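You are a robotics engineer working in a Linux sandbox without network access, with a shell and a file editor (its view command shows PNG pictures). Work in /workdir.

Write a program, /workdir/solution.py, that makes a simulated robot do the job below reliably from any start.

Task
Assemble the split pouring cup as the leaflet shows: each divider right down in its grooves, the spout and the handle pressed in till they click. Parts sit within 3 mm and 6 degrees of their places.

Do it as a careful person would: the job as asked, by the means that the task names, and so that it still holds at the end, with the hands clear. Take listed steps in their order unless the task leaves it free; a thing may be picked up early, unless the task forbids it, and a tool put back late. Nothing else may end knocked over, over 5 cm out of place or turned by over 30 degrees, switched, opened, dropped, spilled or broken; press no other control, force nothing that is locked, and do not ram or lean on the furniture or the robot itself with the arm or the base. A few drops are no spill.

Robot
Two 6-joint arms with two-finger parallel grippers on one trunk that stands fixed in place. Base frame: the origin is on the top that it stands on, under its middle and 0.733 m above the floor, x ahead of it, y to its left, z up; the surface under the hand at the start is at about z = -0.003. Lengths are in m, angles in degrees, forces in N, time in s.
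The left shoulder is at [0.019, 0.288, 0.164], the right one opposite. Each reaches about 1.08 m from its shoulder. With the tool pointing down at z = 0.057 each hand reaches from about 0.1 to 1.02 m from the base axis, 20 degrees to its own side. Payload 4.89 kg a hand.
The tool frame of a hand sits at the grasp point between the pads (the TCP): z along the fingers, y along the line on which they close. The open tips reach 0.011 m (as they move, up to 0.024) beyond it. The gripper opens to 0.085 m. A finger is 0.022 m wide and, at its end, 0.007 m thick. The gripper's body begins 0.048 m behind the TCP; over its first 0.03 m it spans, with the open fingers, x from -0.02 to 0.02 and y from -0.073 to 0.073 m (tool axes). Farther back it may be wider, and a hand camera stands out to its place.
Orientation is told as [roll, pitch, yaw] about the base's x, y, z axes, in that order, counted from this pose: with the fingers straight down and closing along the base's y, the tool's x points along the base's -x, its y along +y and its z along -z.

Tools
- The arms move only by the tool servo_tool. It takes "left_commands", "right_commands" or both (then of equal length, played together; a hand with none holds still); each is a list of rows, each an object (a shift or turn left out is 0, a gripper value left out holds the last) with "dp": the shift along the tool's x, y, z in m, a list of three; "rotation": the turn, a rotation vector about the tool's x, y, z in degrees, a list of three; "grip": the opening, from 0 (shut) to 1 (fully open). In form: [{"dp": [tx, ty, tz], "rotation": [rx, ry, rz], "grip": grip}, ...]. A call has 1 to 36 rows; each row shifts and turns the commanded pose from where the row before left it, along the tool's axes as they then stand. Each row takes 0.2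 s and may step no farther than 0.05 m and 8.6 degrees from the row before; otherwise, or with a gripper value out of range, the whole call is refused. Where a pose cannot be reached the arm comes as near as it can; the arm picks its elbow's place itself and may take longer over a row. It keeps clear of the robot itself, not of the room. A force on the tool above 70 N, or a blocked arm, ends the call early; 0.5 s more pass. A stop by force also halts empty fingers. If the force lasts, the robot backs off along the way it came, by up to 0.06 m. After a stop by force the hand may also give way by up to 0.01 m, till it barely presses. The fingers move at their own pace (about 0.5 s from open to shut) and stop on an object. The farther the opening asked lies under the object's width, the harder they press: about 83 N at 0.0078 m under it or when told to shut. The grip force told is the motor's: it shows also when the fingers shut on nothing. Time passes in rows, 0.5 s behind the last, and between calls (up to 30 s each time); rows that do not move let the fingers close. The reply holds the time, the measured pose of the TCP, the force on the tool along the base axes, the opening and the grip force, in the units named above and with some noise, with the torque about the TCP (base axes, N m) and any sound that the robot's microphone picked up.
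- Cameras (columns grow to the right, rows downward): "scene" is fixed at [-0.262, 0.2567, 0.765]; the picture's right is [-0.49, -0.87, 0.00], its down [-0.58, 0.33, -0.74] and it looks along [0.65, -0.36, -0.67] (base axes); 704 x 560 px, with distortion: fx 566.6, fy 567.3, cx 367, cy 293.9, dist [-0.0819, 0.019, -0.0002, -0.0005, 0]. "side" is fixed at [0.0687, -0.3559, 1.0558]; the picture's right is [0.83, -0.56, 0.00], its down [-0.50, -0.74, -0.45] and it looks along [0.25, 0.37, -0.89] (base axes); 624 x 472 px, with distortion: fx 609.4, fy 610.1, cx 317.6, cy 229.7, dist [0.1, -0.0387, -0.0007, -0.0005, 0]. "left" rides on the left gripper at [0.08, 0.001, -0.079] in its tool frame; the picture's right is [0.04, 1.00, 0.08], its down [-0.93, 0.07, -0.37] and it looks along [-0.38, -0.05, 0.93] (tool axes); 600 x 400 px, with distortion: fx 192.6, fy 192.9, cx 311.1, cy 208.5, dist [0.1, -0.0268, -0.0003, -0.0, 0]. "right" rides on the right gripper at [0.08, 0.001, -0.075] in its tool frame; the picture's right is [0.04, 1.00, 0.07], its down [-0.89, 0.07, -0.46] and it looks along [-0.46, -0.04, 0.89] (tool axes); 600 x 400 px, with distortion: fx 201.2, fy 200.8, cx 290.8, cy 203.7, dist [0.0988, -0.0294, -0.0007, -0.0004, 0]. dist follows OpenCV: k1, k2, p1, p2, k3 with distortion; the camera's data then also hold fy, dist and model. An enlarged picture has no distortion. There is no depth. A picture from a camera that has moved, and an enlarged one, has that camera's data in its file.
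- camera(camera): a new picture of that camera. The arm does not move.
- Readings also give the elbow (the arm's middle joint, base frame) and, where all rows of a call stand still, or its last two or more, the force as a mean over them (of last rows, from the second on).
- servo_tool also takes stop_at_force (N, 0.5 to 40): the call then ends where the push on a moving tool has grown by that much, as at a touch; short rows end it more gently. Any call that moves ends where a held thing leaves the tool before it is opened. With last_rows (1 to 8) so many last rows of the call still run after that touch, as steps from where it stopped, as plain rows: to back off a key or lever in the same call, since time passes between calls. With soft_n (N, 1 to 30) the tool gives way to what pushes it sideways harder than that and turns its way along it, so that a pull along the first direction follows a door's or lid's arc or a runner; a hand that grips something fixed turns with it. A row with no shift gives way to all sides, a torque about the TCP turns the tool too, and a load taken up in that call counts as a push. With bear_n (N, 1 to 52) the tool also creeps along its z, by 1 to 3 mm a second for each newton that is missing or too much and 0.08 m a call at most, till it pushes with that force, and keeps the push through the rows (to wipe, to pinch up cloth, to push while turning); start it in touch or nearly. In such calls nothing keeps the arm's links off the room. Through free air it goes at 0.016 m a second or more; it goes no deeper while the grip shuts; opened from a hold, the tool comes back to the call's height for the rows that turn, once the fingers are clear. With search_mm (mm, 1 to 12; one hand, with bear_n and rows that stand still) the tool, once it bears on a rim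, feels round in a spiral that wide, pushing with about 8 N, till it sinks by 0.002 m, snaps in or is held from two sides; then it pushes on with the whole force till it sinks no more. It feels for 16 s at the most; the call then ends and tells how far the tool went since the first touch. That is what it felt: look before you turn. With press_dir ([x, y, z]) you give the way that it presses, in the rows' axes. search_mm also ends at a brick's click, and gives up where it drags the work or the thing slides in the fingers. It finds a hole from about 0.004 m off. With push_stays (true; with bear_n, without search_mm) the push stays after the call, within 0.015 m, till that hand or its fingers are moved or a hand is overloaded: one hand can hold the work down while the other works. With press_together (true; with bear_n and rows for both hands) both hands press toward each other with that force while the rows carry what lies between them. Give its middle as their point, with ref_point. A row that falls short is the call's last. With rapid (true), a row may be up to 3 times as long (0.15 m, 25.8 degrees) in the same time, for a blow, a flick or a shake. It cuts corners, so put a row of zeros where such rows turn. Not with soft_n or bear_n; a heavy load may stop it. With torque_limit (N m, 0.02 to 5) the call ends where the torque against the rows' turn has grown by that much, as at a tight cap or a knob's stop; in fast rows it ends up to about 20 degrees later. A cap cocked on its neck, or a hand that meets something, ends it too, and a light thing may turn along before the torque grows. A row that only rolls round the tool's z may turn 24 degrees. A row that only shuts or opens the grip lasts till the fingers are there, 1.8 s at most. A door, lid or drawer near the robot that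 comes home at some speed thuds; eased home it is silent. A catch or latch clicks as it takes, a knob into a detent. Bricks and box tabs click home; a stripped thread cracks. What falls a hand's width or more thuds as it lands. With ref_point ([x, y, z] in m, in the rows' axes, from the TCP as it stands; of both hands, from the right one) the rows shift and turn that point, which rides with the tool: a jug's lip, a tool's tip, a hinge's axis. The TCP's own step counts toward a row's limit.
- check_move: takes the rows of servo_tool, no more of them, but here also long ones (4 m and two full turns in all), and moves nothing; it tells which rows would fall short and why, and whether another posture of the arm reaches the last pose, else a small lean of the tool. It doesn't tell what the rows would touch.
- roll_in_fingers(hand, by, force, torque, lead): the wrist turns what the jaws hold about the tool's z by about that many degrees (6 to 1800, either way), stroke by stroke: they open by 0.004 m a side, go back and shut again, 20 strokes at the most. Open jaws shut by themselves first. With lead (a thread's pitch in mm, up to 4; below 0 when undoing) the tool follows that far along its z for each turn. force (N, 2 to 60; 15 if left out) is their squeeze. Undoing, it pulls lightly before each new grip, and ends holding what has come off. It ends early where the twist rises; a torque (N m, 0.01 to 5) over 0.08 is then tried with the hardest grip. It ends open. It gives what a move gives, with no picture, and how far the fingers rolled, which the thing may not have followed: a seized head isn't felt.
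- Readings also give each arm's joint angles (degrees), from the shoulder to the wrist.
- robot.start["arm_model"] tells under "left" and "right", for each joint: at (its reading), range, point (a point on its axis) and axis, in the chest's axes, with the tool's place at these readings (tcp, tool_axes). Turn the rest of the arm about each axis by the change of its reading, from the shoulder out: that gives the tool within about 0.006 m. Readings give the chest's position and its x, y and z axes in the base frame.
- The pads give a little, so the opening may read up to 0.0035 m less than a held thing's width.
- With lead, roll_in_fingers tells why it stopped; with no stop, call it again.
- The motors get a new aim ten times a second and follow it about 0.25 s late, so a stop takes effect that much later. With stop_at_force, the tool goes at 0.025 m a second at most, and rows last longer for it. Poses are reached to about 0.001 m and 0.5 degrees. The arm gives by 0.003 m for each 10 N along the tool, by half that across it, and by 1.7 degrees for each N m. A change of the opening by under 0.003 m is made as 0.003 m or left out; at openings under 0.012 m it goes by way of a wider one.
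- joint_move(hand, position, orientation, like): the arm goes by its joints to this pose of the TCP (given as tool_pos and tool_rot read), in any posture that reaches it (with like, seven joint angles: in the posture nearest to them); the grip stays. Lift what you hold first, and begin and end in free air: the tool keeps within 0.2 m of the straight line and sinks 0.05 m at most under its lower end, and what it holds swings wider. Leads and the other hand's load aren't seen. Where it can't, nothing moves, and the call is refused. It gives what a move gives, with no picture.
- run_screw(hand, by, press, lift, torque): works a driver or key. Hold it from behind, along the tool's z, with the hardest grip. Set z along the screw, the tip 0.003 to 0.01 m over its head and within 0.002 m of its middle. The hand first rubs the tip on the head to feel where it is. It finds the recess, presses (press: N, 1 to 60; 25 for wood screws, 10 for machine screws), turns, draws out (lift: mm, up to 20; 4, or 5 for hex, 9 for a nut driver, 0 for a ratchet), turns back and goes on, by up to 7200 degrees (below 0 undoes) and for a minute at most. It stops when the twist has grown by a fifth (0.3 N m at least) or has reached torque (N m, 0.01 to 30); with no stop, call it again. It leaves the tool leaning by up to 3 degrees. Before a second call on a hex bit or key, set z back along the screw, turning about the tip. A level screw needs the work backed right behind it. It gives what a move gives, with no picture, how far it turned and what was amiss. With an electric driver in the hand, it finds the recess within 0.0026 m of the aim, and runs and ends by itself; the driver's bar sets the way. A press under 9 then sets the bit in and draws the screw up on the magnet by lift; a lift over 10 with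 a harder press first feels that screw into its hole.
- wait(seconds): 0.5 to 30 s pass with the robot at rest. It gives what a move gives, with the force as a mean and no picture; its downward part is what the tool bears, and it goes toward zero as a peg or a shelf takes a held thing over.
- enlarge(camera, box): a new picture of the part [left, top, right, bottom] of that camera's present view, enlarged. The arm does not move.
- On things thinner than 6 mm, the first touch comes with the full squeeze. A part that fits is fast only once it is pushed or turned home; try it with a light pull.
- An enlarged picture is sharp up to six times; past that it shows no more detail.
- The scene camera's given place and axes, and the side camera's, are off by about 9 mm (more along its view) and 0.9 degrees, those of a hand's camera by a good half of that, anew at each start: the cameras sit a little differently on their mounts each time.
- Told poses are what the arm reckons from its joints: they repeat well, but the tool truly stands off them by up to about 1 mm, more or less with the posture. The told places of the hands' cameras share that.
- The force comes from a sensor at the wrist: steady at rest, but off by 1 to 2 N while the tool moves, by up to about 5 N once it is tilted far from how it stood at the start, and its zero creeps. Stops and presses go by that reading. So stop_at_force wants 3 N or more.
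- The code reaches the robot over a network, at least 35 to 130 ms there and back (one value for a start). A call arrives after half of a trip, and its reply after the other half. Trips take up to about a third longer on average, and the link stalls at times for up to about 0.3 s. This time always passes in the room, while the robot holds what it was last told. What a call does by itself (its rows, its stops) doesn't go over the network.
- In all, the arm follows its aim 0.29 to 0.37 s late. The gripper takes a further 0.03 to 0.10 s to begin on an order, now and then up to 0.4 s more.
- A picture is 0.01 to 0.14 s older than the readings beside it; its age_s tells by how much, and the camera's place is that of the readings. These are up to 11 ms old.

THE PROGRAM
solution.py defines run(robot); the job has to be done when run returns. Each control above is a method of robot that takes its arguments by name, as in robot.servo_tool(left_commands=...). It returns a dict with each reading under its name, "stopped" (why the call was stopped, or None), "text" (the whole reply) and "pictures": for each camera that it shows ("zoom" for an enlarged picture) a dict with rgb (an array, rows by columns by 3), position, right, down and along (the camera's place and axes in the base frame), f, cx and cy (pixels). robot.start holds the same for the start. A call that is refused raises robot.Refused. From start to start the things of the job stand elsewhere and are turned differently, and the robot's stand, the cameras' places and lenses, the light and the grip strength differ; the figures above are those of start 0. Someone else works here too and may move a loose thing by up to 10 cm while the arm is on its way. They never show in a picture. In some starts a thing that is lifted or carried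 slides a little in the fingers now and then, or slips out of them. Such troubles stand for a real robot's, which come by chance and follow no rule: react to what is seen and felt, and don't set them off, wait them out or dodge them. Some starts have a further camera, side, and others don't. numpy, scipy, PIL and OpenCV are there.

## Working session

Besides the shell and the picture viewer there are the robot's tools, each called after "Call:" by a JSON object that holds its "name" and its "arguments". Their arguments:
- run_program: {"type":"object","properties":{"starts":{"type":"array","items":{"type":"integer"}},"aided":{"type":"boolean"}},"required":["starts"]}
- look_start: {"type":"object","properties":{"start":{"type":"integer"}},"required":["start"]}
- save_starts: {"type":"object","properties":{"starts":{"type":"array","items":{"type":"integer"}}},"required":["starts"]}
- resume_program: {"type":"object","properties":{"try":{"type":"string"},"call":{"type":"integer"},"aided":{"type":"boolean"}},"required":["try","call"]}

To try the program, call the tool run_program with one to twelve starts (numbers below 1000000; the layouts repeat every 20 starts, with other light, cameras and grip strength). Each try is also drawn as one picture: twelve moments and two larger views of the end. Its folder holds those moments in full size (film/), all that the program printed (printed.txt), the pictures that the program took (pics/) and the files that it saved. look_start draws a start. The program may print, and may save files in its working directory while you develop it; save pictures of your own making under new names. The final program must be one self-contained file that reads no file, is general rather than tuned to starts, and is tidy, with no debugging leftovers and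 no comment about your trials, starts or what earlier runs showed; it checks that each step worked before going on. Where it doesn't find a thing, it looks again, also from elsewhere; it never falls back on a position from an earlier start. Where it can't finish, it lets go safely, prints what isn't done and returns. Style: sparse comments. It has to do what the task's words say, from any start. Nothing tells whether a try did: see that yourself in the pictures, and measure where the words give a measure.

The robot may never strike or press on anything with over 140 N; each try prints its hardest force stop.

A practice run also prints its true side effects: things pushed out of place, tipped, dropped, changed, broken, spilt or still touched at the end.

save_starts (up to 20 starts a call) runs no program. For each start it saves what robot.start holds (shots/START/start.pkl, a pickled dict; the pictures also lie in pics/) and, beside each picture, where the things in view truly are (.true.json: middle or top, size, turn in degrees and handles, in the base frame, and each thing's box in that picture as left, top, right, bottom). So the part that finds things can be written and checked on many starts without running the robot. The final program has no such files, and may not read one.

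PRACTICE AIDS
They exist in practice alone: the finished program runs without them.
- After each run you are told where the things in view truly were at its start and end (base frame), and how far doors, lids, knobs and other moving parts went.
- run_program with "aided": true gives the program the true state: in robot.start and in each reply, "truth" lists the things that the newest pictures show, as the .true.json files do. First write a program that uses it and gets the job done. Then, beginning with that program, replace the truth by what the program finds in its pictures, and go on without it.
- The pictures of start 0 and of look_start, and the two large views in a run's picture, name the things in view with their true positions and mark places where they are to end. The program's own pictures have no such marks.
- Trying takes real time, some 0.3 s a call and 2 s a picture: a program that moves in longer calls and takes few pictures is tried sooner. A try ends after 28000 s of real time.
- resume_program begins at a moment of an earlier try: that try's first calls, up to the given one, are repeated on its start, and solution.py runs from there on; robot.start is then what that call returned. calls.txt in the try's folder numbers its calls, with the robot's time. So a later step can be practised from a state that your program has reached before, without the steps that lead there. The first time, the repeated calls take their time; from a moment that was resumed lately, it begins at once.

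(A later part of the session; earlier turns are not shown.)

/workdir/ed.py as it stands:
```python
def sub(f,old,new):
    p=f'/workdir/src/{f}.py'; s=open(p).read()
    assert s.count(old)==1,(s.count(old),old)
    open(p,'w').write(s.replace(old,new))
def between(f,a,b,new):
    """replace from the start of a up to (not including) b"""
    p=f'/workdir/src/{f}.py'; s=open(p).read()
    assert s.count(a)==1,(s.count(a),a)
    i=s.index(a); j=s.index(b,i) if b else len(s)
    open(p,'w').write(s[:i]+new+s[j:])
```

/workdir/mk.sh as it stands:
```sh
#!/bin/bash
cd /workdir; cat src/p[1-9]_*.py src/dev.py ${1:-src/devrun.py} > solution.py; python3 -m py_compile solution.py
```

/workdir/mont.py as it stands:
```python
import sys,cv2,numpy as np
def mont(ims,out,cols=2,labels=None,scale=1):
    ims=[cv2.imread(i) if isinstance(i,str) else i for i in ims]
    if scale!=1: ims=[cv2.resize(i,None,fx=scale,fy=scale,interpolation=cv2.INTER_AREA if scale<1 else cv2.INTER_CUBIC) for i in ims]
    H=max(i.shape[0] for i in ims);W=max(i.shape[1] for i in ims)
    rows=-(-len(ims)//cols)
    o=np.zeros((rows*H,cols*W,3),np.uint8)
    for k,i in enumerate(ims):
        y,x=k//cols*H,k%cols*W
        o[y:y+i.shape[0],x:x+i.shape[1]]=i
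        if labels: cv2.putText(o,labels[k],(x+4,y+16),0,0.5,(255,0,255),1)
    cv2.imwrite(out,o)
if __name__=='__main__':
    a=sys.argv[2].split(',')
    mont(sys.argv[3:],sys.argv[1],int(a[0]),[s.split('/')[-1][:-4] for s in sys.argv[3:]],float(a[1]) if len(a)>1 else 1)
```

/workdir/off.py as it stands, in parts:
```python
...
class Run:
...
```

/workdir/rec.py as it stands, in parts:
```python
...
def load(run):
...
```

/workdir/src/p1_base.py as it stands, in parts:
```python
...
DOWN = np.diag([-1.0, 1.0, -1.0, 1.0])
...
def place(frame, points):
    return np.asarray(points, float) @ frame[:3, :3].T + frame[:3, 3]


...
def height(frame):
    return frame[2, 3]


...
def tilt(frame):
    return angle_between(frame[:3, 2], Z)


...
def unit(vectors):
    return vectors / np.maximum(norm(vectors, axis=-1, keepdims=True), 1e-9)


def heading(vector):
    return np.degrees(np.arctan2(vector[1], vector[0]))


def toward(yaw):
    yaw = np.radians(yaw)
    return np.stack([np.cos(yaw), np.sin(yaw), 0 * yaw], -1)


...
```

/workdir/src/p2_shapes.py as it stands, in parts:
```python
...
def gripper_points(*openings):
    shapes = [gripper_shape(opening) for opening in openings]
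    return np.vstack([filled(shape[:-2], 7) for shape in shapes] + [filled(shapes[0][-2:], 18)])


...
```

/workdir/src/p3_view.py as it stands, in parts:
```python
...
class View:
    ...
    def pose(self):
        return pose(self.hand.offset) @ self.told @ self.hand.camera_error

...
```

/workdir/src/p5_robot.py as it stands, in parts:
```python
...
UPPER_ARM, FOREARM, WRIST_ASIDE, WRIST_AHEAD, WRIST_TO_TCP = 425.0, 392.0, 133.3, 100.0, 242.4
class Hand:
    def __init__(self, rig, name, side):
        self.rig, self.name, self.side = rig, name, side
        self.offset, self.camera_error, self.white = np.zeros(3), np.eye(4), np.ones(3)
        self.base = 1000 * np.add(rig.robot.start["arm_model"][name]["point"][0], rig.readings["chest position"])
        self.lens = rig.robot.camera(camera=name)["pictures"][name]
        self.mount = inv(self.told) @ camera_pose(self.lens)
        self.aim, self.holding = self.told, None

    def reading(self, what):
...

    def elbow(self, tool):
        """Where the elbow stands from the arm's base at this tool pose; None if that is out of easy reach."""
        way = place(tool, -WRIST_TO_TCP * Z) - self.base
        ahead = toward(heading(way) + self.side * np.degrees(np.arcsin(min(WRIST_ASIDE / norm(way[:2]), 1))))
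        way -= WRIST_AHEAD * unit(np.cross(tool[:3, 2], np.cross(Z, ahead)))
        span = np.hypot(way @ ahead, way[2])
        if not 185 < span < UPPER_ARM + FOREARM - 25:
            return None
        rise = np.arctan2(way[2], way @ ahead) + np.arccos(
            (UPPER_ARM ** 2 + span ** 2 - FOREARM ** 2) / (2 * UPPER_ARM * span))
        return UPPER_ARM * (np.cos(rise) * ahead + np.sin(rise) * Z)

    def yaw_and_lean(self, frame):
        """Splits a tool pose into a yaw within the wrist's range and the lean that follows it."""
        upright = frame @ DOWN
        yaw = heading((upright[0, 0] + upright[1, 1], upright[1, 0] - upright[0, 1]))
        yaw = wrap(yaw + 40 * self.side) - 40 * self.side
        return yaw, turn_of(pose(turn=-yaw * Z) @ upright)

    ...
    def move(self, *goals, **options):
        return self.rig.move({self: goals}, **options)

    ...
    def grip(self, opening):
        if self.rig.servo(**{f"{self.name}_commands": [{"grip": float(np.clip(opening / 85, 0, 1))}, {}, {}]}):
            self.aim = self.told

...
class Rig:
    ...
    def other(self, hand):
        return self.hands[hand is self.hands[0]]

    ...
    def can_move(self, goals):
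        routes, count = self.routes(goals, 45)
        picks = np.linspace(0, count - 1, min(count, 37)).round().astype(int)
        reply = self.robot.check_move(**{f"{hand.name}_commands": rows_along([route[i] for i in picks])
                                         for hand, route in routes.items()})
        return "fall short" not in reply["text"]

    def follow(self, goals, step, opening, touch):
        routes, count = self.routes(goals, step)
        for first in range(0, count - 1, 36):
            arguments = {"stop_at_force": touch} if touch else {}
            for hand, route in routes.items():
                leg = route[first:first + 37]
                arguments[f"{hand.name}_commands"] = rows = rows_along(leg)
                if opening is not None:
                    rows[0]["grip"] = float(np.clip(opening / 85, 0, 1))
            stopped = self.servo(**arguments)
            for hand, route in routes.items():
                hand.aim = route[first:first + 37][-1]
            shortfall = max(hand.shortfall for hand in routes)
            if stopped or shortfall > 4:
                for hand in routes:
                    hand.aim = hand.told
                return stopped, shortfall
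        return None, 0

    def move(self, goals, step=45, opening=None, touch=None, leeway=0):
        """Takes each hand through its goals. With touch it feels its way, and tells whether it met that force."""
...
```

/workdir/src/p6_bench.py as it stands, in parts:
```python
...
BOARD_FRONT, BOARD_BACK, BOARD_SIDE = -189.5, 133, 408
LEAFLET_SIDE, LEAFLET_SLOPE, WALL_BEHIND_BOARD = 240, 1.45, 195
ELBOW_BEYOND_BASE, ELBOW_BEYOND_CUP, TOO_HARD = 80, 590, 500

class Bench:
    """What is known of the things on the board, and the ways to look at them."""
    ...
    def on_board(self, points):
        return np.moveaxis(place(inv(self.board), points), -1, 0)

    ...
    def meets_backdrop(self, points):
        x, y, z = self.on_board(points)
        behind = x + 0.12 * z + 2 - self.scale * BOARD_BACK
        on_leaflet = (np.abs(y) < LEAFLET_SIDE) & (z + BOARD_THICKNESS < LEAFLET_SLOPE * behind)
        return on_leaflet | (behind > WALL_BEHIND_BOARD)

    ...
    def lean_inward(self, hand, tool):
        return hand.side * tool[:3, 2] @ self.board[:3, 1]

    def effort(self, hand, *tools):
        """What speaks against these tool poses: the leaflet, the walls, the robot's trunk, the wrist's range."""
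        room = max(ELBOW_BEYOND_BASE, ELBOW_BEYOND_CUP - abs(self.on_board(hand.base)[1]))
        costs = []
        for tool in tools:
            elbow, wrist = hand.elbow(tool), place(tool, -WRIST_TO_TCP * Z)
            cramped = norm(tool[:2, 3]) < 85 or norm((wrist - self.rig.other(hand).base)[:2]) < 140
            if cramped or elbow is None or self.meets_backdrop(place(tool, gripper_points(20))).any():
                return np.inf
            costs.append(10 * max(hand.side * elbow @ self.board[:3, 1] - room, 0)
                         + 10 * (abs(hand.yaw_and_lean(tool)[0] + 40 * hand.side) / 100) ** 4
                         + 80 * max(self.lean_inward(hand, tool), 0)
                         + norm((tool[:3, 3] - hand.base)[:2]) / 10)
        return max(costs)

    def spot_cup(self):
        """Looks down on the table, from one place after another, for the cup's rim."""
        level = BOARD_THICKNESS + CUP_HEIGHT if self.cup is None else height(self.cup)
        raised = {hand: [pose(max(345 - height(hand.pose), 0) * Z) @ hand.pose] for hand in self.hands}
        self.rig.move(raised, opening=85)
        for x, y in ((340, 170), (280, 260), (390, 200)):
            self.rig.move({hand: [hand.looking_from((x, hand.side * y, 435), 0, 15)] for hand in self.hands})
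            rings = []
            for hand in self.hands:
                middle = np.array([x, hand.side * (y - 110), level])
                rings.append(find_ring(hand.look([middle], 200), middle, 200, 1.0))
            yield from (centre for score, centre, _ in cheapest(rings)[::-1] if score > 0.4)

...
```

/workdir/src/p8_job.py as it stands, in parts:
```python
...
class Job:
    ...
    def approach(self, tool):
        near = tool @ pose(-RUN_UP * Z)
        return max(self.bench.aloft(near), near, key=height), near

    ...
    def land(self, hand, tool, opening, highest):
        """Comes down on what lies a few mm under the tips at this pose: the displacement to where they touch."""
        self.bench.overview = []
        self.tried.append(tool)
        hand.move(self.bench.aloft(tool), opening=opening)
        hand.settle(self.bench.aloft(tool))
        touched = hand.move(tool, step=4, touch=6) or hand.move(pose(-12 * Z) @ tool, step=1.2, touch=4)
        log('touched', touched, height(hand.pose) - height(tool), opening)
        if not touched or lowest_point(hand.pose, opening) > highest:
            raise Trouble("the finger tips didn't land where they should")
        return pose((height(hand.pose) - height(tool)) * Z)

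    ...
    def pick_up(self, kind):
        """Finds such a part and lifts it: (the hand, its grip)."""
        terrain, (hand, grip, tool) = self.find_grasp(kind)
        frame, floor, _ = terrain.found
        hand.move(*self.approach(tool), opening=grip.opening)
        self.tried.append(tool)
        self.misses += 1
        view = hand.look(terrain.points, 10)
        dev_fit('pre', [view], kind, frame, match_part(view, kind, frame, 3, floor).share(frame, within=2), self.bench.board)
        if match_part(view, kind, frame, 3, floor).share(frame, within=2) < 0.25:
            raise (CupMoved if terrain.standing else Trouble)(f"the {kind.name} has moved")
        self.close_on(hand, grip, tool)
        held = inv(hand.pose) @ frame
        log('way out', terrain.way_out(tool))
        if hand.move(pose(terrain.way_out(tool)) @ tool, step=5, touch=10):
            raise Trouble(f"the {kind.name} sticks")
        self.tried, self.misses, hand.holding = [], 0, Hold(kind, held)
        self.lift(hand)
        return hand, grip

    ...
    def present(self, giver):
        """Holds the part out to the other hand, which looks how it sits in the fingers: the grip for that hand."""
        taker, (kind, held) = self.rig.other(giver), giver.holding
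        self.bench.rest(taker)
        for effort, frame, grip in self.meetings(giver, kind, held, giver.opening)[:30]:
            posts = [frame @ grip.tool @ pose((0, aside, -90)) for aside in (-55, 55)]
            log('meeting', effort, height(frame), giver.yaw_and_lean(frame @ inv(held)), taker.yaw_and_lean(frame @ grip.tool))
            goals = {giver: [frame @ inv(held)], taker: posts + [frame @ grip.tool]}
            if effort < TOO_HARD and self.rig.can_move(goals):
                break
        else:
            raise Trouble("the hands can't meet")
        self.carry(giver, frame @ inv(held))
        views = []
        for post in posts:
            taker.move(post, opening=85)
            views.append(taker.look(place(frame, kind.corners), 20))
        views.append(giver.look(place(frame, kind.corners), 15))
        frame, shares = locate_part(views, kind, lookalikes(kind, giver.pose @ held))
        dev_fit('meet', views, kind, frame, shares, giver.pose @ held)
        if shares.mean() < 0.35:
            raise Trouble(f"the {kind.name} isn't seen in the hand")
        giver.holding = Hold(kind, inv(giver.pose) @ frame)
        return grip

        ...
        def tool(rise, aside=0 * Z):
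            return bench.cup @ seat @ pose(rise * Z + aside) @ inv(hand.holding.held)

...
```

Call:
{"name": "run_program", "arguments": {"starts": [147,156]}}

```text
start 147: the program ran to its end; ended at 636 s after 477 calls; force stops 0; side effects: none; picture: runs/031_start147/film.png
truly, at the start (base frame, m): wide divider middle [0.397, -0.222, 0.057], turned -76.0 degrees; medium divider middle [0.306, 0.147, 0.057], turned -76.0 degrees; medium divider middle [0.413, -0.285, 0.057], turned -76.0 degrees; narrow divider middle [0.382, -0.159, 0.057], turned -76.0 degrees; narrow divider middle [0.291, 0.21, 0.057], turned -76.0 degrees; cup spout middle [0.291, -0.217, 0.045], turned -116.0 degrees; cup handle middle [0.184, 0.162, 0.049], turned -151.0 degrees; split cup leaflet middle [0.57, 0.056, 0.127], turned -77.0 degrees; split pouring cup middle [0.344, -0.005, 0.046], turned -166.0 degrees; split cup work board middle [0.317, -0.012, 0.032], turned -76.0 degrees
truly, at the end (base frame, m): wide divider middle [0.345, -0.004, 0.057], turned 15.0 degrees; medium divider middle [0.329, -0.009, 0.057], turned -165.0 degrees; medium divider middle [0.36, -0.001, 0.057], turned 15.0 degrees; narrow divider middle [0.373, 0.003, 0.057], turned 15.0 degrees; narrow divider middle [0.315, -0.013, 0.057], turned -165.0 degrees; cup spout middle [0.362, -0.071, 0.079], turned -166.0 degrees; cup handle middle [0.326, 0.066, 0.059], turned -165.0 degrees
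medium divider: stopped in row 7 (right hand): the held thing left the tool; the commanded pose is now the measured one
narrow divider: stopped in row 7 (left hand): the held thing left the tool; the commanded pose is now the measured one
The cup is assembled.

start 156: the program ran to its end; ended at 619 s after 441 calls; force stops 0; side effects: none; picture: runs/031_start156/film.png
truly, at the start (base frame, m): wide divider middle [0.415, -0.219, 0.059], turned -82.0 degrees; medium divider middle [0.365, 0.158, 0.059], turned -82.0 degrees; medium divider middle [0.424, -0.283, 0.059], turned -82.0 degrees; narrow divider middle [0.407, -0.154, 0.059], turned -82.0 degrees; narrow divider middle [0.357, 0.223, 0.059], turned -82.0 degrees; cup spout middle [0.31, -0.202, 0.047], turned -122.0 degrees; cup handle middle [0.245, 0.187, 0.051], turned -157.0 degrees; split cup leaflet middle [0.621, 0.023, 0.129], turned -82.0 degrees; split pouring cup middle [0.386, 0.003, 0.048], turned -172.0 degrees; split cup work board middle [0.358, 0.0, 0.034], turned -82.0 degrees
truly, at the end (base frame, m): wide divider middle [0.386, 0.004, 0.059], turned 4.0 degrees; medium divider middle [0.402, 0.005, 0.059], turned -176.0 degrees; medium divider middle [0.371, 0.003, 0.059], turned 4.0 degrees; narrow divider middle [0.355, 0.002, 0.059], turned 4.0 degrees; narrow divider middle [0.416, 0.006, 0.059], turned -176.0 degrees; cup spout middle [0.391, -0.065, 0.081], turned -176.0 degrees; cup handle middle [0.381, 0.077, 0.061], turned -176.0 degrees
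narrow divider: stopped in row 4 (left hand): the held thing left the tool; the commanded pose is now the measured one
The cup is assembled.
```

```bash
cd /workdir && cat > solution.py <<'E'
def run(robot):
    print(robot.start["text"])
    for c in ("scene", "side", "right", "left"):
        try: robot.camera(camera=c)
        except robot.Refused as e: print(c, e)
E
```

```text
(no output)
```

Call:
{"name": "resume_program", "arguments": {"try": "030_start147", "call": 312}}

```text
start 147: the program ran to its end; ended at 424 s after 4 calls; force stops 0; side effects: split handle is still touched; picture: runs/032_start147/film.png
truly, at the start (base frame, m): wide divider middle [0.397, -0.222, 0.057], turned -76.0 degrees; medium divider middle [0.306, 0.147, 0.057], turned -76.0 degrees; medium divider middle [0.413, -0.285, 0.057], turned -76.0 degrees; narrow divider middle [0.382, -0.159, 0.057], turned -76.0 degrees; narrow divider middle [0.291, 0.21, 0.057], turned -76.0 degrees; cup spout middle [0.291, -0.217, 0.045], turned -116.0 degrees; cup handle middle [0.184, 0.162, 0.049], turned -151.0 degrees; split cup leaflet middle [0.57, 0.056, 0.127], turned -77.0 degrees; split pouring cup middle [0.344, -0.005, 0.046], turned -166.0 degrees; split cup work board middle [0.317, -0.012, 0.032], turned -76.0 degrees
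truly, at the end (base frame, m): wide divider middle [0.345, -0.006, 0.057], turned 15.0 degrees; medium divider middle [0.329, -0.01, 0.057], turned -165.0 degrees; medium divider middle [0.359, -0.002, 0.057], turned 15.0 degrees; narrow divider middle [0.366, -0.105, 0.035], turned -53.0 degrees; narrow divider middle [0.315, -0.013, 0.057], turned -165.0 degrees; cup spout middle [0.291, -0.217, 0.045], turned -116.0 degrees; cup handle middle [0.184, 0.163, 0.049], turned -151.0 degrees; split pouring cup middle [0.344, -0.005, 0.046], turned -166.0 degrees; split cup work board middle [0.317, -0.012, 0.032], turned -76.0 degrees; split cup leaflet middle [0.572, 0.056, 0.127], turned -77.0 degrees
time_s: 424.1
left_tool_pos: [0.2845, -0.0878, 0.0865]
left_tool_rot: [-58.0, -14.1, 58.3]
left_force: [-1.9, 1.2, -0.3]
left_wrist_torque: [-0.09, -0.15, -0.02]
left_gripper_width: 0.0105
left_grasp_force: 0.0
left_joint angles: [67.3, 34.7, 0.0, 130.5, 215.3, 126.8, 100.1]
left_elbow: [0.147, 0.194, 0.5129]
right_tool_pos: [0.3447, -0.1952, 0.5843]
right_tool_rot: [0.2, -0.2, 73.8]
right_force: [0.2, 0.3, 0.0]
right_wrist_torque: [-0.05, 0.04, 0.0]
right_gripper_width: 0.0853
right_grasp_force: 0.0
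right_joint angles: [16.4, -9.5, 0.0, 61.2, 51.6, 89.7, -57.4]
right_elbow: [-0.0102, -0.4331, 0.583]
left joints allow a turn about the tool's z of: [270.0, -70.0]
the left forearm leant on something, up to 75 N
chest position: [0.0001, 0.0001, 0.164]
chest axes: [[1.0, 0.0, 0.0001], [0.0, 1.0, 0.0001], [-0.0001, -0.0001, 1.0]]
stops so far: 1
stopped in row 18 (left hand): the arm was blocked (forearm on something outside); the commanded pose is now the measured one
```

```bash
cd /workdir && ls runs/032_start147/pics && python3 -c "
from PIL import Image
import glob
fs=sorted(glob.glob('runs/032_start147/pics/*.png'))[-4:]
print(fs)
ims=[Image.open(f).convert('RGB') for f in fs]
W=Image.new('RGB',(1330,960))
for im,p in zip(ims,[(0,0),(704,0),(0,560),(704,560)]): W.paste(im,p)
W.save('v/a.png')"; cp final_030.py solution.py
```

```text
353_scene.json
353_scene.png
354_side.json
354_side.png
355_right.json
355_right.png
356_left.json
356_left.png
['runs/032_start147/pics/353_scene.png', 'runs/032_start147/pics/354_side.png', 'runs/032_start147/pics/355_right.png', 'runs/032_start147/pics/356_left.png']
```

View /workdir/v/a.png

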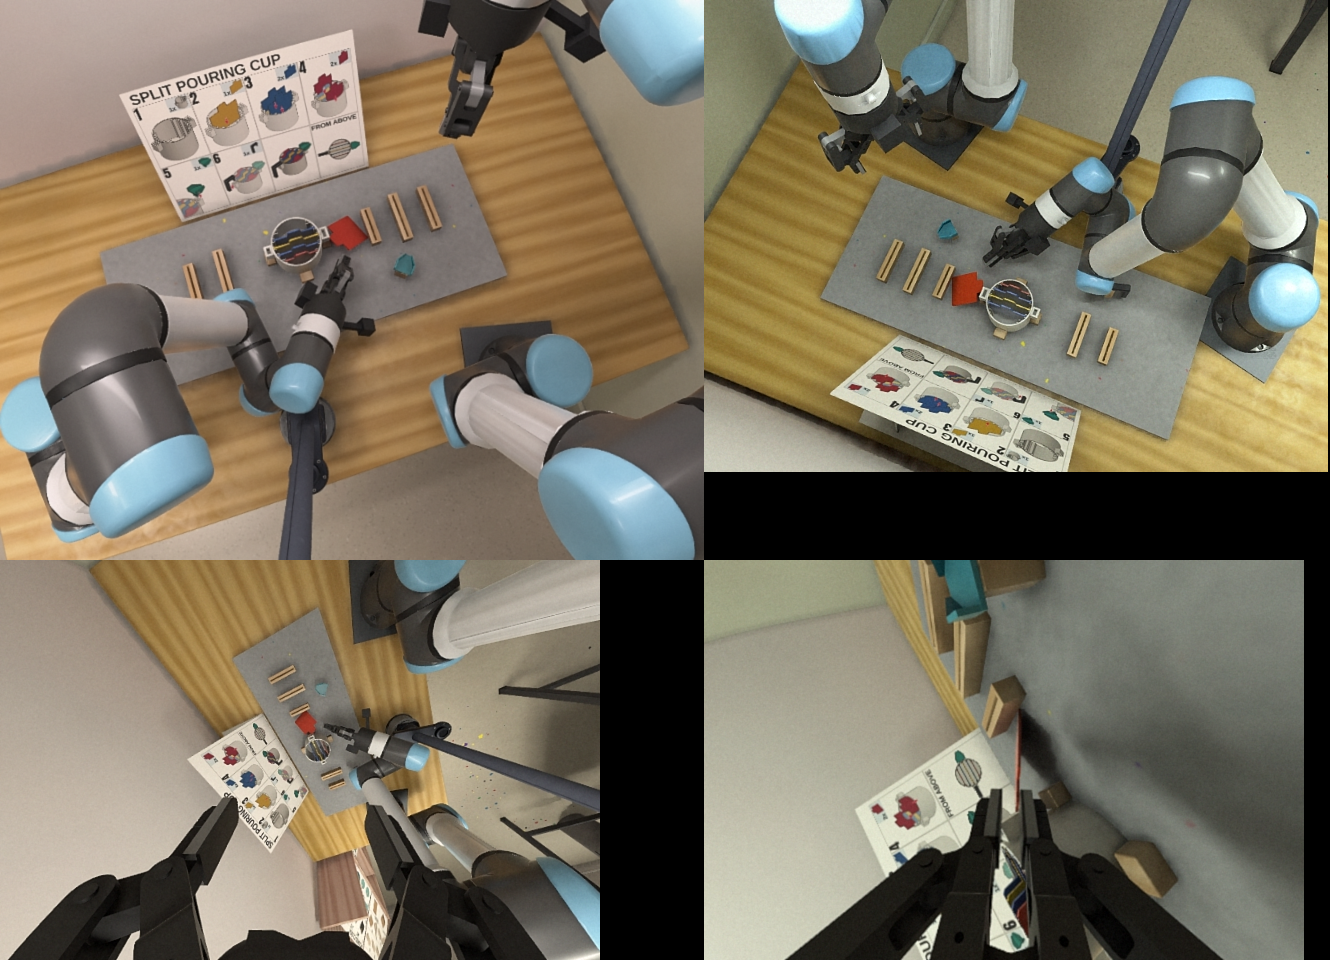

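```bash
cd /workdir && cmp final_030.py solution.py; cat rec.py off.py | head -70; grep -h -o -E "blocked \([^)]*\)|the (left|right) [a-z ]+ (leant|struck|hit|bumped)[^']*" runs/*/log.txt | sed -E 's/[0-9]+ N/N/' | sort | uniq -c; grep -l -E "leant" runs/*/log.txt | tr '\n' ' '; python3 -c "
import pickle
from rec import load
R=load('031_start147'); m=R[0][2]['arm_model']
for h in m: print(h, m[h])"
```

```text
import pickle,cv2,numpy as np,glob
def load(run):
    out=[]
    with open(glob.glob(f'runs/{run}/record.pkl')[0],'rb') as f:
        while True:
            try: n,kw,r=pickle.load(f)
            except EOFError: break
            for p in r['pictures'].values(): p['rgb']=cv2.imdecode(p['rgb'],1)
            out.append((n,kw,r))
    return out
"""offline helpers: rebuild the views of a recorded fit"""
import pickle,os,types,glob,sys
for f in sorted(glob.glob('src/p[1-9]_*.py')): exec(open(f).read())
from mont import mont
np.set_printoptions(precision=2, suppress=True, linewidth=200, legacy='1.25')
def log(*a): pass
class Run:
    def __init__(s,run):
        s.name=run; s.__dict__.update(pickle.load(open(f'runs/{run}/cal.pkl','rb')))
        s.hands={k:types.SimpleNamespace(**v) for k,v in s.hands.items()}
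        s.R=[]
        with open(f'runs/{run}/record.pkl','rb') as f:
            while True:
                try: s.R.append(pickle.load(f))
                except EOFError: break
        s.fits=pickle.load(open(f'runs/{run}/fits.pkl','rb')) if os.path.exists(f'runs/{run}/fits.pkl') else []
        s.kinds={k.name:k for k,_ in leaflet_steps(s.scale)}
    def view(s,i):
        n,k,r=s.R[i]; p=dict(r['pictures']['zoom']); p['rgb']=cv2.imdecode(p['rgb'],1)
        return View(p,s.hands[k['camera']])
    def views(s,fit):
        V=[s.view(i) for i in fit['calls']]
        for v,h in zip(V,fit['hidden']): v.hidden=np.unpackbits(h)[:v.grey.size].reshape(v.grey.shape).astype(np.float32)
        return V
def bgr(v): return np.ascontiguousarray(v.rgb[...,::-1].clip(0,255).astype(np.uint8))
def overlay(v,k,f,reach=1,crop=None,floor=-1e9):
    im=bgr(v); im[v.hidden>0]=im[v.hidden>0]//4*3+np.array([40,0,40],np.uint8)
    for p in k.shape:
        cv2.polylines(im,[cv2.convexHull((v.project(place(f,p))*8).astype(np.int32))],True,(255,255,255),1,cv2.LINE_AA,3)
    m=match_part(v,k,f,reach,floor)
    for p,g in zip(m.pixels,m.gaps(f)): cv2.circle(im,tuple((p*8).astype(int)),8,(0,255,0) if abs(g)<0.6 else (0,0,255),-1,cv2.LINE_AA,3)
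    if crop:
        c=v.project(place(f,k.middle)); im=cv2.getRectSubPix(im,(crop,crop),tuple(map(float,np.clip(c,0,v.size-1))))
    return im
def grey3(a): return cv2.cvtColor((np.clip(a,0,1)*255).astype(np.uint8),cv2.COLOR_GRAY2BGR)
      1 blocked (forearm on something outside)
      1 the right forearm leant on something, up to N
runs/008_start35/log.txt left {'at': [11.75, 8.75, 0.0, 85.93, 94.71, 89.97, 11.73], 'range': [[-170.0, 170.0], [-95.0, 112.0], [0.0, 0.0], [2.0, 164.0], [-66.0, 273.0], [-170.0, 170.0], [-175.0, 175.0]], 'point': [[0.06, 0.42, 0.0], [0.0319, 0.2849, 0.0], [0.0319, 0.2849, 0.0], [0.1219, 0.4, 0.4201], [0.5044, 0.3204, 0.3881], [0.4785, 0.1961, 0.3881], [0.5765, 0.1757, 0.2881]], 'axis': [[0.0, 0.0, -1.0], [0.2036, 0.9791, 0.0], [0.0, 0.0, 0.0], [0.2036, 0.9791, 0.0], [-0.2036, -0.9791, 0.0], [0.9791, -0.2036, 0.0005], [-0.0004, 0.0005, 1.0]], 'slides': [False, False, False, False, False, False, False], 'tcp': [0.5765, 0.1756, 0.1461], 'tool_axes': [[-1.0, 0.0003, -0.0004], [0.0003, 1.0, -0.0005], [0.0004, -0.0005, -1.0]]}
right {'at': [6.52, -3.17, 0.0, 94.51, 91.43, 90.09, 6.6], 'range': [[-170.0, 170.0], [-95.0, 112.0], [0.0, 0.0], [2.0, 164.0], [-66.0, 273.0], [-170.0, 170.0], [-175.0, 175.0]], 'point': [[0.06, -0.42, 0.0], [0.0443, -0.2829, 0.0], [0.0443, -0.2829, 0.0], [0.0358, -0.4157, 0.4244], [0.4252, -0.3712, 0.4153], [0.4108, -0.245, 0.4153], [0.5103, -0.2338, 0.3154]], 'axis': [[0.0, 0.0, 1.0], [-0.1136, 0.9935, 0.0], [0.0, 0.0, 0.0], [-0.1136, 0.9935, 0.0], [0.1136, -0.9935, 0.0], [-0.9935, -0.1136, -0.0016], [0.0018, -0.0013, -1.0]], 'slides': [False, False, False, False, False, False, False], 'tcp': [0.5105, -0.234, 0.1734], 'tool_axes': [[-1.0, 0.0014, -0.0018], [0.0014, 1.0, -0.0013], [0.0018, -0.0013, -1.0]]}
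```

```bash
cd /workdir && cat mkdrop.py src/devdrop.py src/devedge.py mkfinal.py; ls runs | tr '\n' ' '
```

```text
"""mkdrop.py 'steps expr' 'drop-prob dict' lo hi"""
import sys,os
open('src/devdrop.py','w').write(f'''dev_robot = Recorder
_rng = np.random.default_rng(); _seen = []
def dev_steps(steps): return {sys.argv[1]}
def dev_drop(job, hand, seat):
    if any(seat is s for s in _seen): return
    _seen.append(seat); kind, held = hand.holding
    if _rng.random() >= ({sys.argv[2]}).get(kind.name[0], 0): return
    seat = job.seating(hand, kind, held)[1]
    route = hand.route([job.bench.aloft(job.bench.cup @ seat @ inv(held), place(held, kind.corners))], GENTLY)
    t = _rng.uniform({sys.argv[3]}, {sys.argv[4]}); n = int(np.clip(round(t * (len(route) - 1)), 1, len(route) - 1))
    rows = rows_along(route[:n + 1]) + [{{}}]; rows[-2]['grip'] = (hand.opening + 8) / 85
    job.rig.servo(**{{hand.name + '_commands': rows}}); hand.aim = route[n]; hand.grip(0)
    raise Trouble(f"test drop at {{t:.2f}}")
''')
os.system('./mk.sh src/devdrop.py')
dev_robot = Recorder
_rng = np.random.default_rng(); _seen = []
def dev_steps(steps): return steps[:4]
def dev_drop(job, hand, seat):
    if any(seat is s for s in _seen): return
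    _seen.append(seat); kind, held = hand.holding
    if _rng.random() >= ({'w':1,'m':0.5,'n':1}).get(kind.name[0], 0): return
    seat = job.seating(hand, kind, held)[1]
    route = hand.route([job.bench.aloft(job.bench.cup @ seat @ inv(held), place(held, kind.corners))], GENTLY)
    t = _rng.uniform(0.8, 1.0); n = int(np.clip(round(t * (len(route) - 1)), 1, len(route) - 1))
    rows = rows_along(route[:n + 1]) + [{}]; rows[-2]['grip'] = (hand.opening + 8) / 85
    job.rig.servo(**{hand.name + '_commands': rows}); hand.aim = route[n]; hand.grip(0)
    raise Trouble(f"test drop at {t:.2f}")
dev_robot = Recorder
_rng = np.random.default_rng(); _seen = []
def dev_steps(steps): return steps[:1]
def dev_drop(job, hand, seat):
    if len(_seen) >= 3: return
    _seen.append(seat); b = job.bench; kind, held = hand.holding
    y = hand.side * _rng.uniform(0, 100); x = b.scale * BOARD_FRONT + _rng.uniform(10, 22)
    opts = [b.board @ pose((x, y, 1.0)) @ pose(turn=-7 * Y) @ pose(turn=t * Z) @ inv(held) for t in (90, -90)]
    tool = min(opts, key=lambda t: abs(hand.yaw_and_lean(t)[0] + 40 * hand.side))
    while not b.effort(hand, tool) < 500: tool = pose(-15 * hand.side * b.board[:3, 1]) @ tool
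    job.carry(hand, b.aloft(tool, hand.load)); hand.move(tool, step=5, touch=3)
    hand.let_go(6); hand.move(pose(40 * Z) @ hand.pose, step=5)
    raise Trouble(f"test drop at {x:.0f} {y:.0f}")
import glob,re,ast,collections
s=''.join(open(f).read() for f in sorted(glob.glob('/workdir/src/p[1-9]_*.py')))
s=''.join(l for l in s.splitlines(True) if not re.match(r'\s+(log|dev_\w+)\(',l))
s=s.replace('dev_robot(robot)','robot').replace('dev_steps(leaflet_steps(bench.scale))','leaflet_steps(bench.scale)')
assert 'dev_' not in s and not re.search(r'(?<![.\w])log\(',s)
s=s.rstrip()+'\n'
open('/workdir/solution.py','w').write(s)
tree=ast.parse(s)
words=collections.Counter(re.findall(r'[A-Za-z_]\w*',s))
loads={n.id for n in ast.walk(tree) if isinstance(n,ast.Name) and isinstance(n.ctx,ast.Load)}|{n.attr for n in ast.walk(tree) if isinstance(n,ast.Attribute) and isinstance(n.ctx,ast.Load)}
for n in ast.walk(tree):
    if isinstance(n,(ast.FunctionDef,ast.ClassDef)) and n.name not in loads and not n.name.startswith('__') and n.name!='run': print('unused def',n.name)
    if isinstance(n,ast.alias) and (n.asname or n.name) not in loads: print('unused import',n.name)
    if isinstance(n,ast.Attribute) and isinstance(n.ctx,ast.Store) and n.attr not in loads: print('unused attr',n.attr)
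    if isinstance(n,ast.Name) and isinstance(n.ctx,ast.Store) and n.id not in loads and n.id!='_': print('unused name',n.id)
    if isinstance(n,ast.FunctionDef):
        L={m.id for m in ast.walk(n) if isinstance(m,ast.Name) and isinstance(m.ctx,ast.Load)}
        S={m.id for m in ast.walk(n) if isinstance(m,ast.Name) and isinstance(m.ctx,ast.Store)}|{a.arg for a in n.args.args}
        if S-L-{'_','self'}: print('unused in',n.name,S-L-{'_','self'})
print(len(s.splitlines()),'lines; long:',[(i+1,len(l)) for i,l in enumerate(s.splitlines()) if len(l)>120])
002_start0 003_start0 004_start9 005_start9 006_start9 007_start18 007_start5 008_start0 008_start1 008_start12 008_start16 008_start3 008_start30 008_start35 008_start57 009_start35 009_start9 010_start0 010_start3 010_start35 010_start57 011_start9 012_start0 012_start3 012_start35 012_start57 013_start15 013_start18 013_start2 013_start3 013_start35 013_start5 014_start2 014_start9 015_start15 015_start9 016_start15 016_start9 017_start15 017_start9 018_start1 018_start3 018_start4 018_start9 019_start1 019_start18 019_start4 019_start9 020_start1 020_start15 020_start7 020_start9 021_start100 021_start101 021_start102 021_start103 021_start104 021_start105 021_start106 021_start107 021_start108 021_start109 021_start110 021_start111 022_start100 022_start105 022_start110 022_start111 022_start112 022_start113 022_start114 022_start115 022_start116 022_start117 022_start118 022_start119 023_start12 023_start13 023_start2 023_start3 023_start6 023_start8 024_start0 024_start10 024_start14 024_start16 024_start18 024_start5 025_start120 025_start121 025_start122 025_start123 025_start124 025_start126 025_start127 025_start128 025_start129 025_start130 025_start131 026_start0 026_start11 026_start17 026_start19 026_start4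 026_start7 027_start0 027_start11 027_start5 027_start8 028_start0 028_start11 028_start18 028_start5 029_start132 029_start133 029_start134 029_start135 029_start136 029_start137 029_start138 029_start139 029_start140 029_start141 029_start142 029_start145 030_start146 030_start147 030_start148 030_start149 030_start150 030_start151 030_start152 030_start153 030_start154 030_start155 030_start156 030_start157 031_start147 031_start156 032_start147 
```

```bash
cd /workdir && cat > wr.py <<'E'
from off import *
import itertools
def fk(m,q,chest):
    P=np.array(m['point']+[m['tcp']],float); A=np.array(m['axis'],float)
    for i in range(7):
        if not A[i].any(): continue
        R=Rotation.from_rotvec(unit(A[i])*np.radians(q[i]-m['at'][i])).as_matrix()
        P[i+1:]=(P[i+1:]-P[i])@R.T+P[i]; A[i+1:]=A[i+1:]@R.T
    return 1000*(P+chest)
def joints(base,side,tool):
    last = place(tool, -WRIST_TO_TCP * Z); way=last-base
    ahead = toward(heading(way) + side * np.degrees(np.arcsin(min(WRIST_ASIDE / norm(way[:2]), 1))))
    aside=np.cross(Z,ahead)
    mid=last-WRIST_AHEAD*unit(np.cross(tool[:3,2],aside))
    return np.array([mid+side*WRIST_ASIDE*aside,mid,last])
out=[];errs=[]
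for p in sorted(glob.glob('runs/0[123]*/record.pkl')):
    run=p.split('/')[1]
    if int(run[:3])<18: continue
    try: d=Run(run); B=d.board
    except Exception as e: continue
    st=d.R[0][2]; chest=np.array(st['chest position']); best={}
    for i,(n,k,r) in enumerate(d.R):
        if n!='servo_tool': continue
        for h,side in (('left',1),('right',-1)):
            if h+'_commands' not in k: continue
            P=fk(st['arm_model'][h],r[h+'_joint angles'],chest)
            t=pose(1000*np.array(r[h+'_tool_pos'])); t[:3,:3]=Rotation.from_euler('xyz',r[h+'_tool_rot'],degrees=True).as_matrix(); t=t@DOWN
            J=joints(P[0],side,t); e=norm(J[:2]-P[4:6],axis=1).max(); errs.append(e)
            L=place(inv(B),J)
            for j in range(3):
                x,y,z=L[j]; ins=min(x-BOARD_FRONT*d.scale,BOARD_BACK*d.scale-x,BOARD_SIDE*d.scale-abs(y))
                key=ins>-40
                if z<best.get(key,(1e9,))[0]: best[key]=(round(z),run,i,h,j,round(x),round(y),round(180-tilt(t)),round(e))
    out+=[(k,)+v for k,v in best.items()]
print('model error',np.percentile(errs,[50,99,100]),len(errs))
for key in (True,False):
    print('over board' if key else 'off board')
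    for o in sorted(o for o in out if o[0]==key)[:16]: print('  ',o[1:])
E
timeout 550 python3 wr.py
```

```text
model error [6.51 7.03 7.43] 27052
over board
   (199, '025_start120', 199, 'left', 0, 63, 428, 77, 6)
   (207, '023_start2', 98, 'right', 0, -49, -360, 68, 6)
   (208, '023_start8', 142, 'left', 2, -57, 169, 49, 7)
   (211, '018_start3', 105, 'left', 0, -27, 410, 83, 7)
   (216, '020_start1', 95, 'left', 1, -162, 243, 50, 7)
   (216, '026_start19', 143, 'right', 0, 14, -395, 50, 7)
   (221, '028_start0', 218, 'right', 2, -167, -53, 30, 7)
   (222, '020_start7', 204, 'left', 2, -26, 5, 39, 6)
   (222, '028_start11', 211, 'right', 2, -176, -54, 30, 7)
   (222, '028_start5', 113, 'left', 2, -168, 69, 30, 6)
   (227, '023_start6', 93, 'left', 2, -107, -270, 44, 7)
   (227, '024_start5', 541, 'right', 2, 51, -261, 44, 7)
   (234, '019_start4', 412, 'left', 2, -115, -129, 21, 6)
   (234, '029_start135', 310, 'right', 2, -123, 105, 21, 6)
   (235, '019_start18', 394, 'left', 2, -123, -82, 20, 7)
   (235, '024_start0', 479, 'right', 2, -130, -103, 20, 7)
off board
   (236, '027_start8', 433, 'left', 1, -307, 155, 12, 7)
   (242, '026_start17', 361, 'left', 1, -273, -91, 41, 7)
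   (243, '025_start126', 254, 'left', 1, -246, 61, 2, 6)
   (246, '028_start11', 108, 'right', 2, -305, -36, 15, 6)
   (247, '018_start4', 95, 'right', 2, 202, -126, 36, 6)
   (247, '021_start110', 900, 'right', 1, -288, -207, 15, 6)
   (248, '019_start4', 621, 'left', 1, -287, -32, 16, 6)
   (249, '020_start1', 343, 'right', 0, -55, -521, 0, 6)
   (249, '024_start16', 244, 'right', 1, -293, -156, 1, 6)
   (249, '026_start7', 164, 'left', 1, -227, 27, 0, 6)
   (250, '020_start9', 472, 'right', 0, -240, -265, 0, 7)
   (250, '024_start0', 600, 'right', 1, -264, 84, 38, 7)
   (250, '024_start10', 400, 'right', 1, -255, 20, 1, 6)
   (250, '026_start4', 436, 'right', 1, -247, -40, 0, 7)
   (250, '028_start0', 252, 'left', 1, -270, 66, 0, 7)
   (252, '027_start5', 318, 'left', 2, -284, 25, 0, 7)
```

```bash
cd /workdir && cp -r src src_030 && python3 - <<'E'
from ed import *
sub('p5_robot','''        self.aim, self.holding = self.told, None
''','''        self.aim, self.holding, self.snags = self.told, None, []
''')
between('p5_robot','    def elbow(self, tool):','    def yaw_and_lean','''    def joints(self, tool):
        """At this tool pose: the elbow from the arm's base (None if out of easy reach) and the three wrist joints."""
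        last = place(tool, -WRIST_TO_TCP * Z)
        way = last - self.base
        ahead = toward(heading(way) + self.side * np.degrees(np.arcsin(min(WRIST_ASIDE / norm(way[:2]), 1))))
        middle = last - WRIST_AHEAD * unit(np.cross(tool[:3, 2], np.cross(Z, ahead)))
        wrist = np.array([middle + self.side * WRIST_ASIDE * np.cross(Z, ahead), middle, last])
        way = middle - self.base
        span = np.hypot(way @ ahead, way[2])
        if not 185 < span < UPPER_ARM + FOREARM - 25:
            return None, wrist
        rise = np.arctan2(way[2], way @ ahead) + np.arccos(
            (UPPER_ARM ** 2 + span ** 2 - FOREARM ** 2) / (2 * UPPER_ARM * span))
        return UPPER_ARM * (np.cos(rise) * ahead + np.sin(rise) * Z), wrist

''')
sub('p5_robot','''                for hand in routes:
                    hand.aim = hand.told
''','''                for hand in routes:
                    hand.aim = hand.told
                    if hand.name in str(stopped) and "blocked" in stopped:
                        hand.snags.append(place(hand.pose, -WRIST_TO_TCP * Z))
''')
sub('p6_bench','ELBOW_BEYOND_BASE, ELBOW_BEYOND_CUP, TOO_HARD = 80, 590, 500','ELBOW_BEYOND_BASE, ELBOW_BEYOND_CUP, WRIST_OVER_CUP, TOO_HARD = 80, 590, 100, 500')
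between('p6_bench','    def effort(self, hand, *tools):','    def spot_cup','''    def cramped(self, hand, tool, wrist):
        """Whether the gripper or the wrist may meet the robot, the backdrop or the things on the board."""
        points = np.vstack([place(tool, gripper_points(20)), wrist + 40 * (self.board[:3, 0] - Z)])
        return (norm(tool[:2, 3]) < 85 or norm((wrist[-1] - self.rig.other(hand).base)[:2]) < 140
                or wrist[:, 2].min() < height(self.cup) + WRIST_OVER_CUP or self.meets_backdrop(points).any())

    def effort(self, hand, *tools):
        """What speaks against these tool poses: little room, the wrist's range, places where the arm was blocked."""
        room = max(ELBOW_BEYOND_BASE, ELBOW_BEYOND_CUP - abs(self.on_board(hand.base)[1]))
        costs = []
        for tool in tools:
            elbow, wrist = hand.joints(tool)
            if elbow is None or self.cramped(hand, tool, wrist):
                return np.inf
            costs.append(10 * max(hand.side * elbow @ self.board[:3, 1] - room, 0)
                         + 10 * (abs(hand.yaw_and_lean(tool)[0] + 40 * hand.side) / 100) ** 4
                         + 80 * max(self.lean_inward(hand, tool), 0)
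                         + 300 * sum(norm(wrist[-1] - snag) < 100 for snag in hand.snags)
                         + norm((tool[:3, 3] - hand.base)[:2]) / 10)
        return max(costs)

''')
sub('p8_job','''        hand.move(*self.approach(tool), opening=grip.opening)
        self.tried.append(tool)
        self.misses += 1
''','''        self.tried.append(tool)
        self.misses += 1
        hand.move(*self.approach(tool), opening=grip.opening)
''')
sub('p8_job','''            if effort < TOO_HARD and self.rig.can_move(goals):
''','''            if max(effort, self.bench.effort(taker, *goals[taker])) < TOO_HARD and self.rig.can_move(goals):
''')
E
grep -n "\.elbow(" src/p*.py
cat > wr2.py <<'E'
from off import *
import collections
def mock(d):
    st=d.R[0][2]; rig=Rig.__new__(Rig); hs=[]
    for h,side in (('left',1),('right',-1)):
        H=Hand.__new__(Hand); H.rig,H.name,H.side,H.snags=rig,h,side,[]; H.offset=d.hands[h].offset
        H.base=1000*np.add(st['arm_model'][h]['point'][0],st['chest position']); hs.append(H)
    rig.hands=tuple(hs); b=Bench(rig); b.cup,b.board,b.scale,b.yaw=d.cup,d.board,d.scale,d.yaw
    return rig,b
if __name__=='__main__':
  d=Run('031_start147'); rig,b=mock(d)
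  rig.readings={'left_tool_pos':[0.2845,-0.0878,0.0865],'left_tool_rot':[-58.0,-14.1,58.3]}
  print('the bad pose',b.effort(rig.hands[0],rig.hands[0].pose),rig.hands[0].joints(rig.hands[0].pose))
  n=0;bad=[]
  for p in sorted(glob.glob('runs/0[23]*/record.pkl')):
    run=p.split('/')[1]
    try: d=Run(run); d.board
    except Exception: continue
    rig,b=mock(d); meet={c-1 for f in d.fits if f['tag']=='meet' for c in f['calls'][:2]}
    for i,(nm,k,r) in enumerate(d.R):
        if nm!='servo_tool': continue
        rig.readings=r
        for H in rig.hands:
            if H.name+'_commands' not in k: continue
            n+=1; w=H.joints(H.pose)[1]
            if b.meets_backdrop(w+40*(b.board[:3,0]-Z)).any() and not b.meets_backdrop(place(H.pose,gripper_points(20))).any(): bad.append(('backdrop',run,i,H.name,b.on_board(w)[:,-1].round()))
            if i in meet and b.effort(H,H.pose)>250: bad.append(('post',run,i,b.effort(H,H.pose)))
  print(n,len(bad)); [print(x) for x in bad[:30]]
E
timeout 560 python3 wr2.py
```

```text
the bad pose inf (array([  93.11, -222.91,  349.67]), array([[191.99, 104.37, 134.8 ],
       [ 68.98,  52.99, 134.8 ],
       [ 93.72,  -6.23, 211.48]]))
24923 4
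('post', '023_start2', 99, inf)
('post', '024_start18', 964, 310.59811721277254)
('post', '024_start5', 665, 308.05279324373635)
('post', '025_start120', 248, 439.33444488114435)
```

```bash
cd /workdir && python3 - <<'E'
from wr2 import *
d=Run('023_start2'); rig,b=mock(d); nm,k,r=d.R[99]; rig.readings=r
for H in rig.hands:
    if H.name+'_commands' in k:
        e,w=H.joints(H.pose); print(H.name,e,w,b.cramped(H,H.pose,w),b.meets_backdrop(place(H.pose,gripper_points(20))).sum(),r[H.name+'_joint angles'])
E
awk '$2>770 && $2<880' runs/030_start147/calls.txt | awk '{printf "%s:%s:%s ", $1,$2,substr($4,1,3)} END{print ""}' | fold -w 220
```

```text
left [146.44   0.1  398.98] [[571.76 420.35 420.59]
 [571.85 287.05 420.59]
 [631.48 287.09 340.31]] True 58 [-0.1, 20.1, 0.0, 91.2, 57.9, 40.0, 29.4]
533:770.2:ser 534:771.3:ser 535:778.3:ser 536:779.4:ser 537:780.4:ser 538:781.5:ser 539:783.4:ser 540:785.0:ser 541:786.9:ser 542:788.2:ser 543:788.2:che 544:789.7:ser 545:789.7:enl 546:789.8:che 547:791.8:ser 548:791.9:
enl 549:793.1:ser 550:797.5:ser 551:797.6:che 552:802.2:ser 553:802.3:enl 554:804.1:ser 555:804.2:enl 556:805.7:che 557:810.1:ser 558:810.2:enl 559:811.3:ser 560:812.4:ser 561:816.6:ser 562:818.1:ser 563:819.2:ser 564:82
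0.4:ser 565:822.3:ser 566:823.7:ser 567:825.6:ser 568:826.9:ser 569:827.9:ser 570:830.8:ser 571:833.3:ser 572:833.3:enl 573:833.4:enl 574:835.1:ser 575:835.1:enl 576:835.2:enl 577:836.9:ser 578:836.9:enl 579:836.9:enl 58
0:840.2:ser 581:840.2:che 582:842.5:ser 583:842.5:enl 584:844.4:ser 585:844.5:enl 586:845.8:che 587:850.3:ser 588:850.4:enl 589:851.5:ser 590:852.5:ser 591:856.8:ser 592:858.2:ser 593:860.3:ser 594:861.8:ser 595:864.2:se
r 596:864.3:che 597:867.1:ser 598:867.2:enl 599:867.2:che 600:869.3:ser 601:869.4:enl 602:870.6:ser 603:872.2:ser 604:873.9:ser 605:874.9:ser 606:876.0:ser 607:876.0:che 608:877.3:ser 609:877.3:enl 610:877.4:che 611:879.
5:ser 612:879.5:enl 
```

View /workdir/runs/030_start156/film.png

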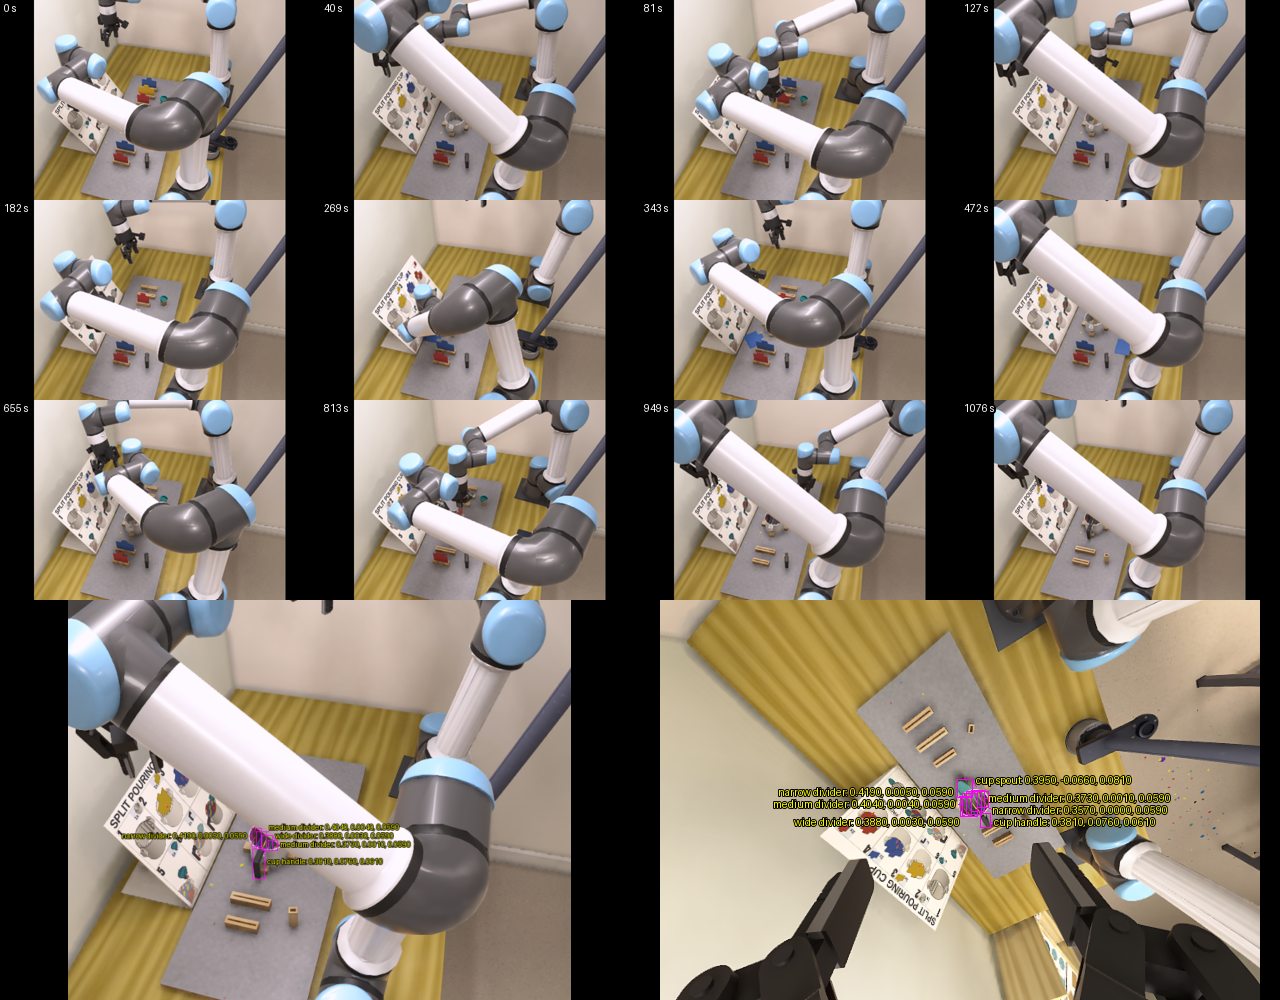

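```bash
cd /workdir && cat > solution.py <<'E'
def run(robot):
    print(robot.start["text"])
    r = robot.wait(seconds=0.5)
    print(r["right_force"], r["right_wrist_torque"])
    robot.enlarge(camera="right", box=[200, 120, 400, 340])
E
```

```text
(no output)
```

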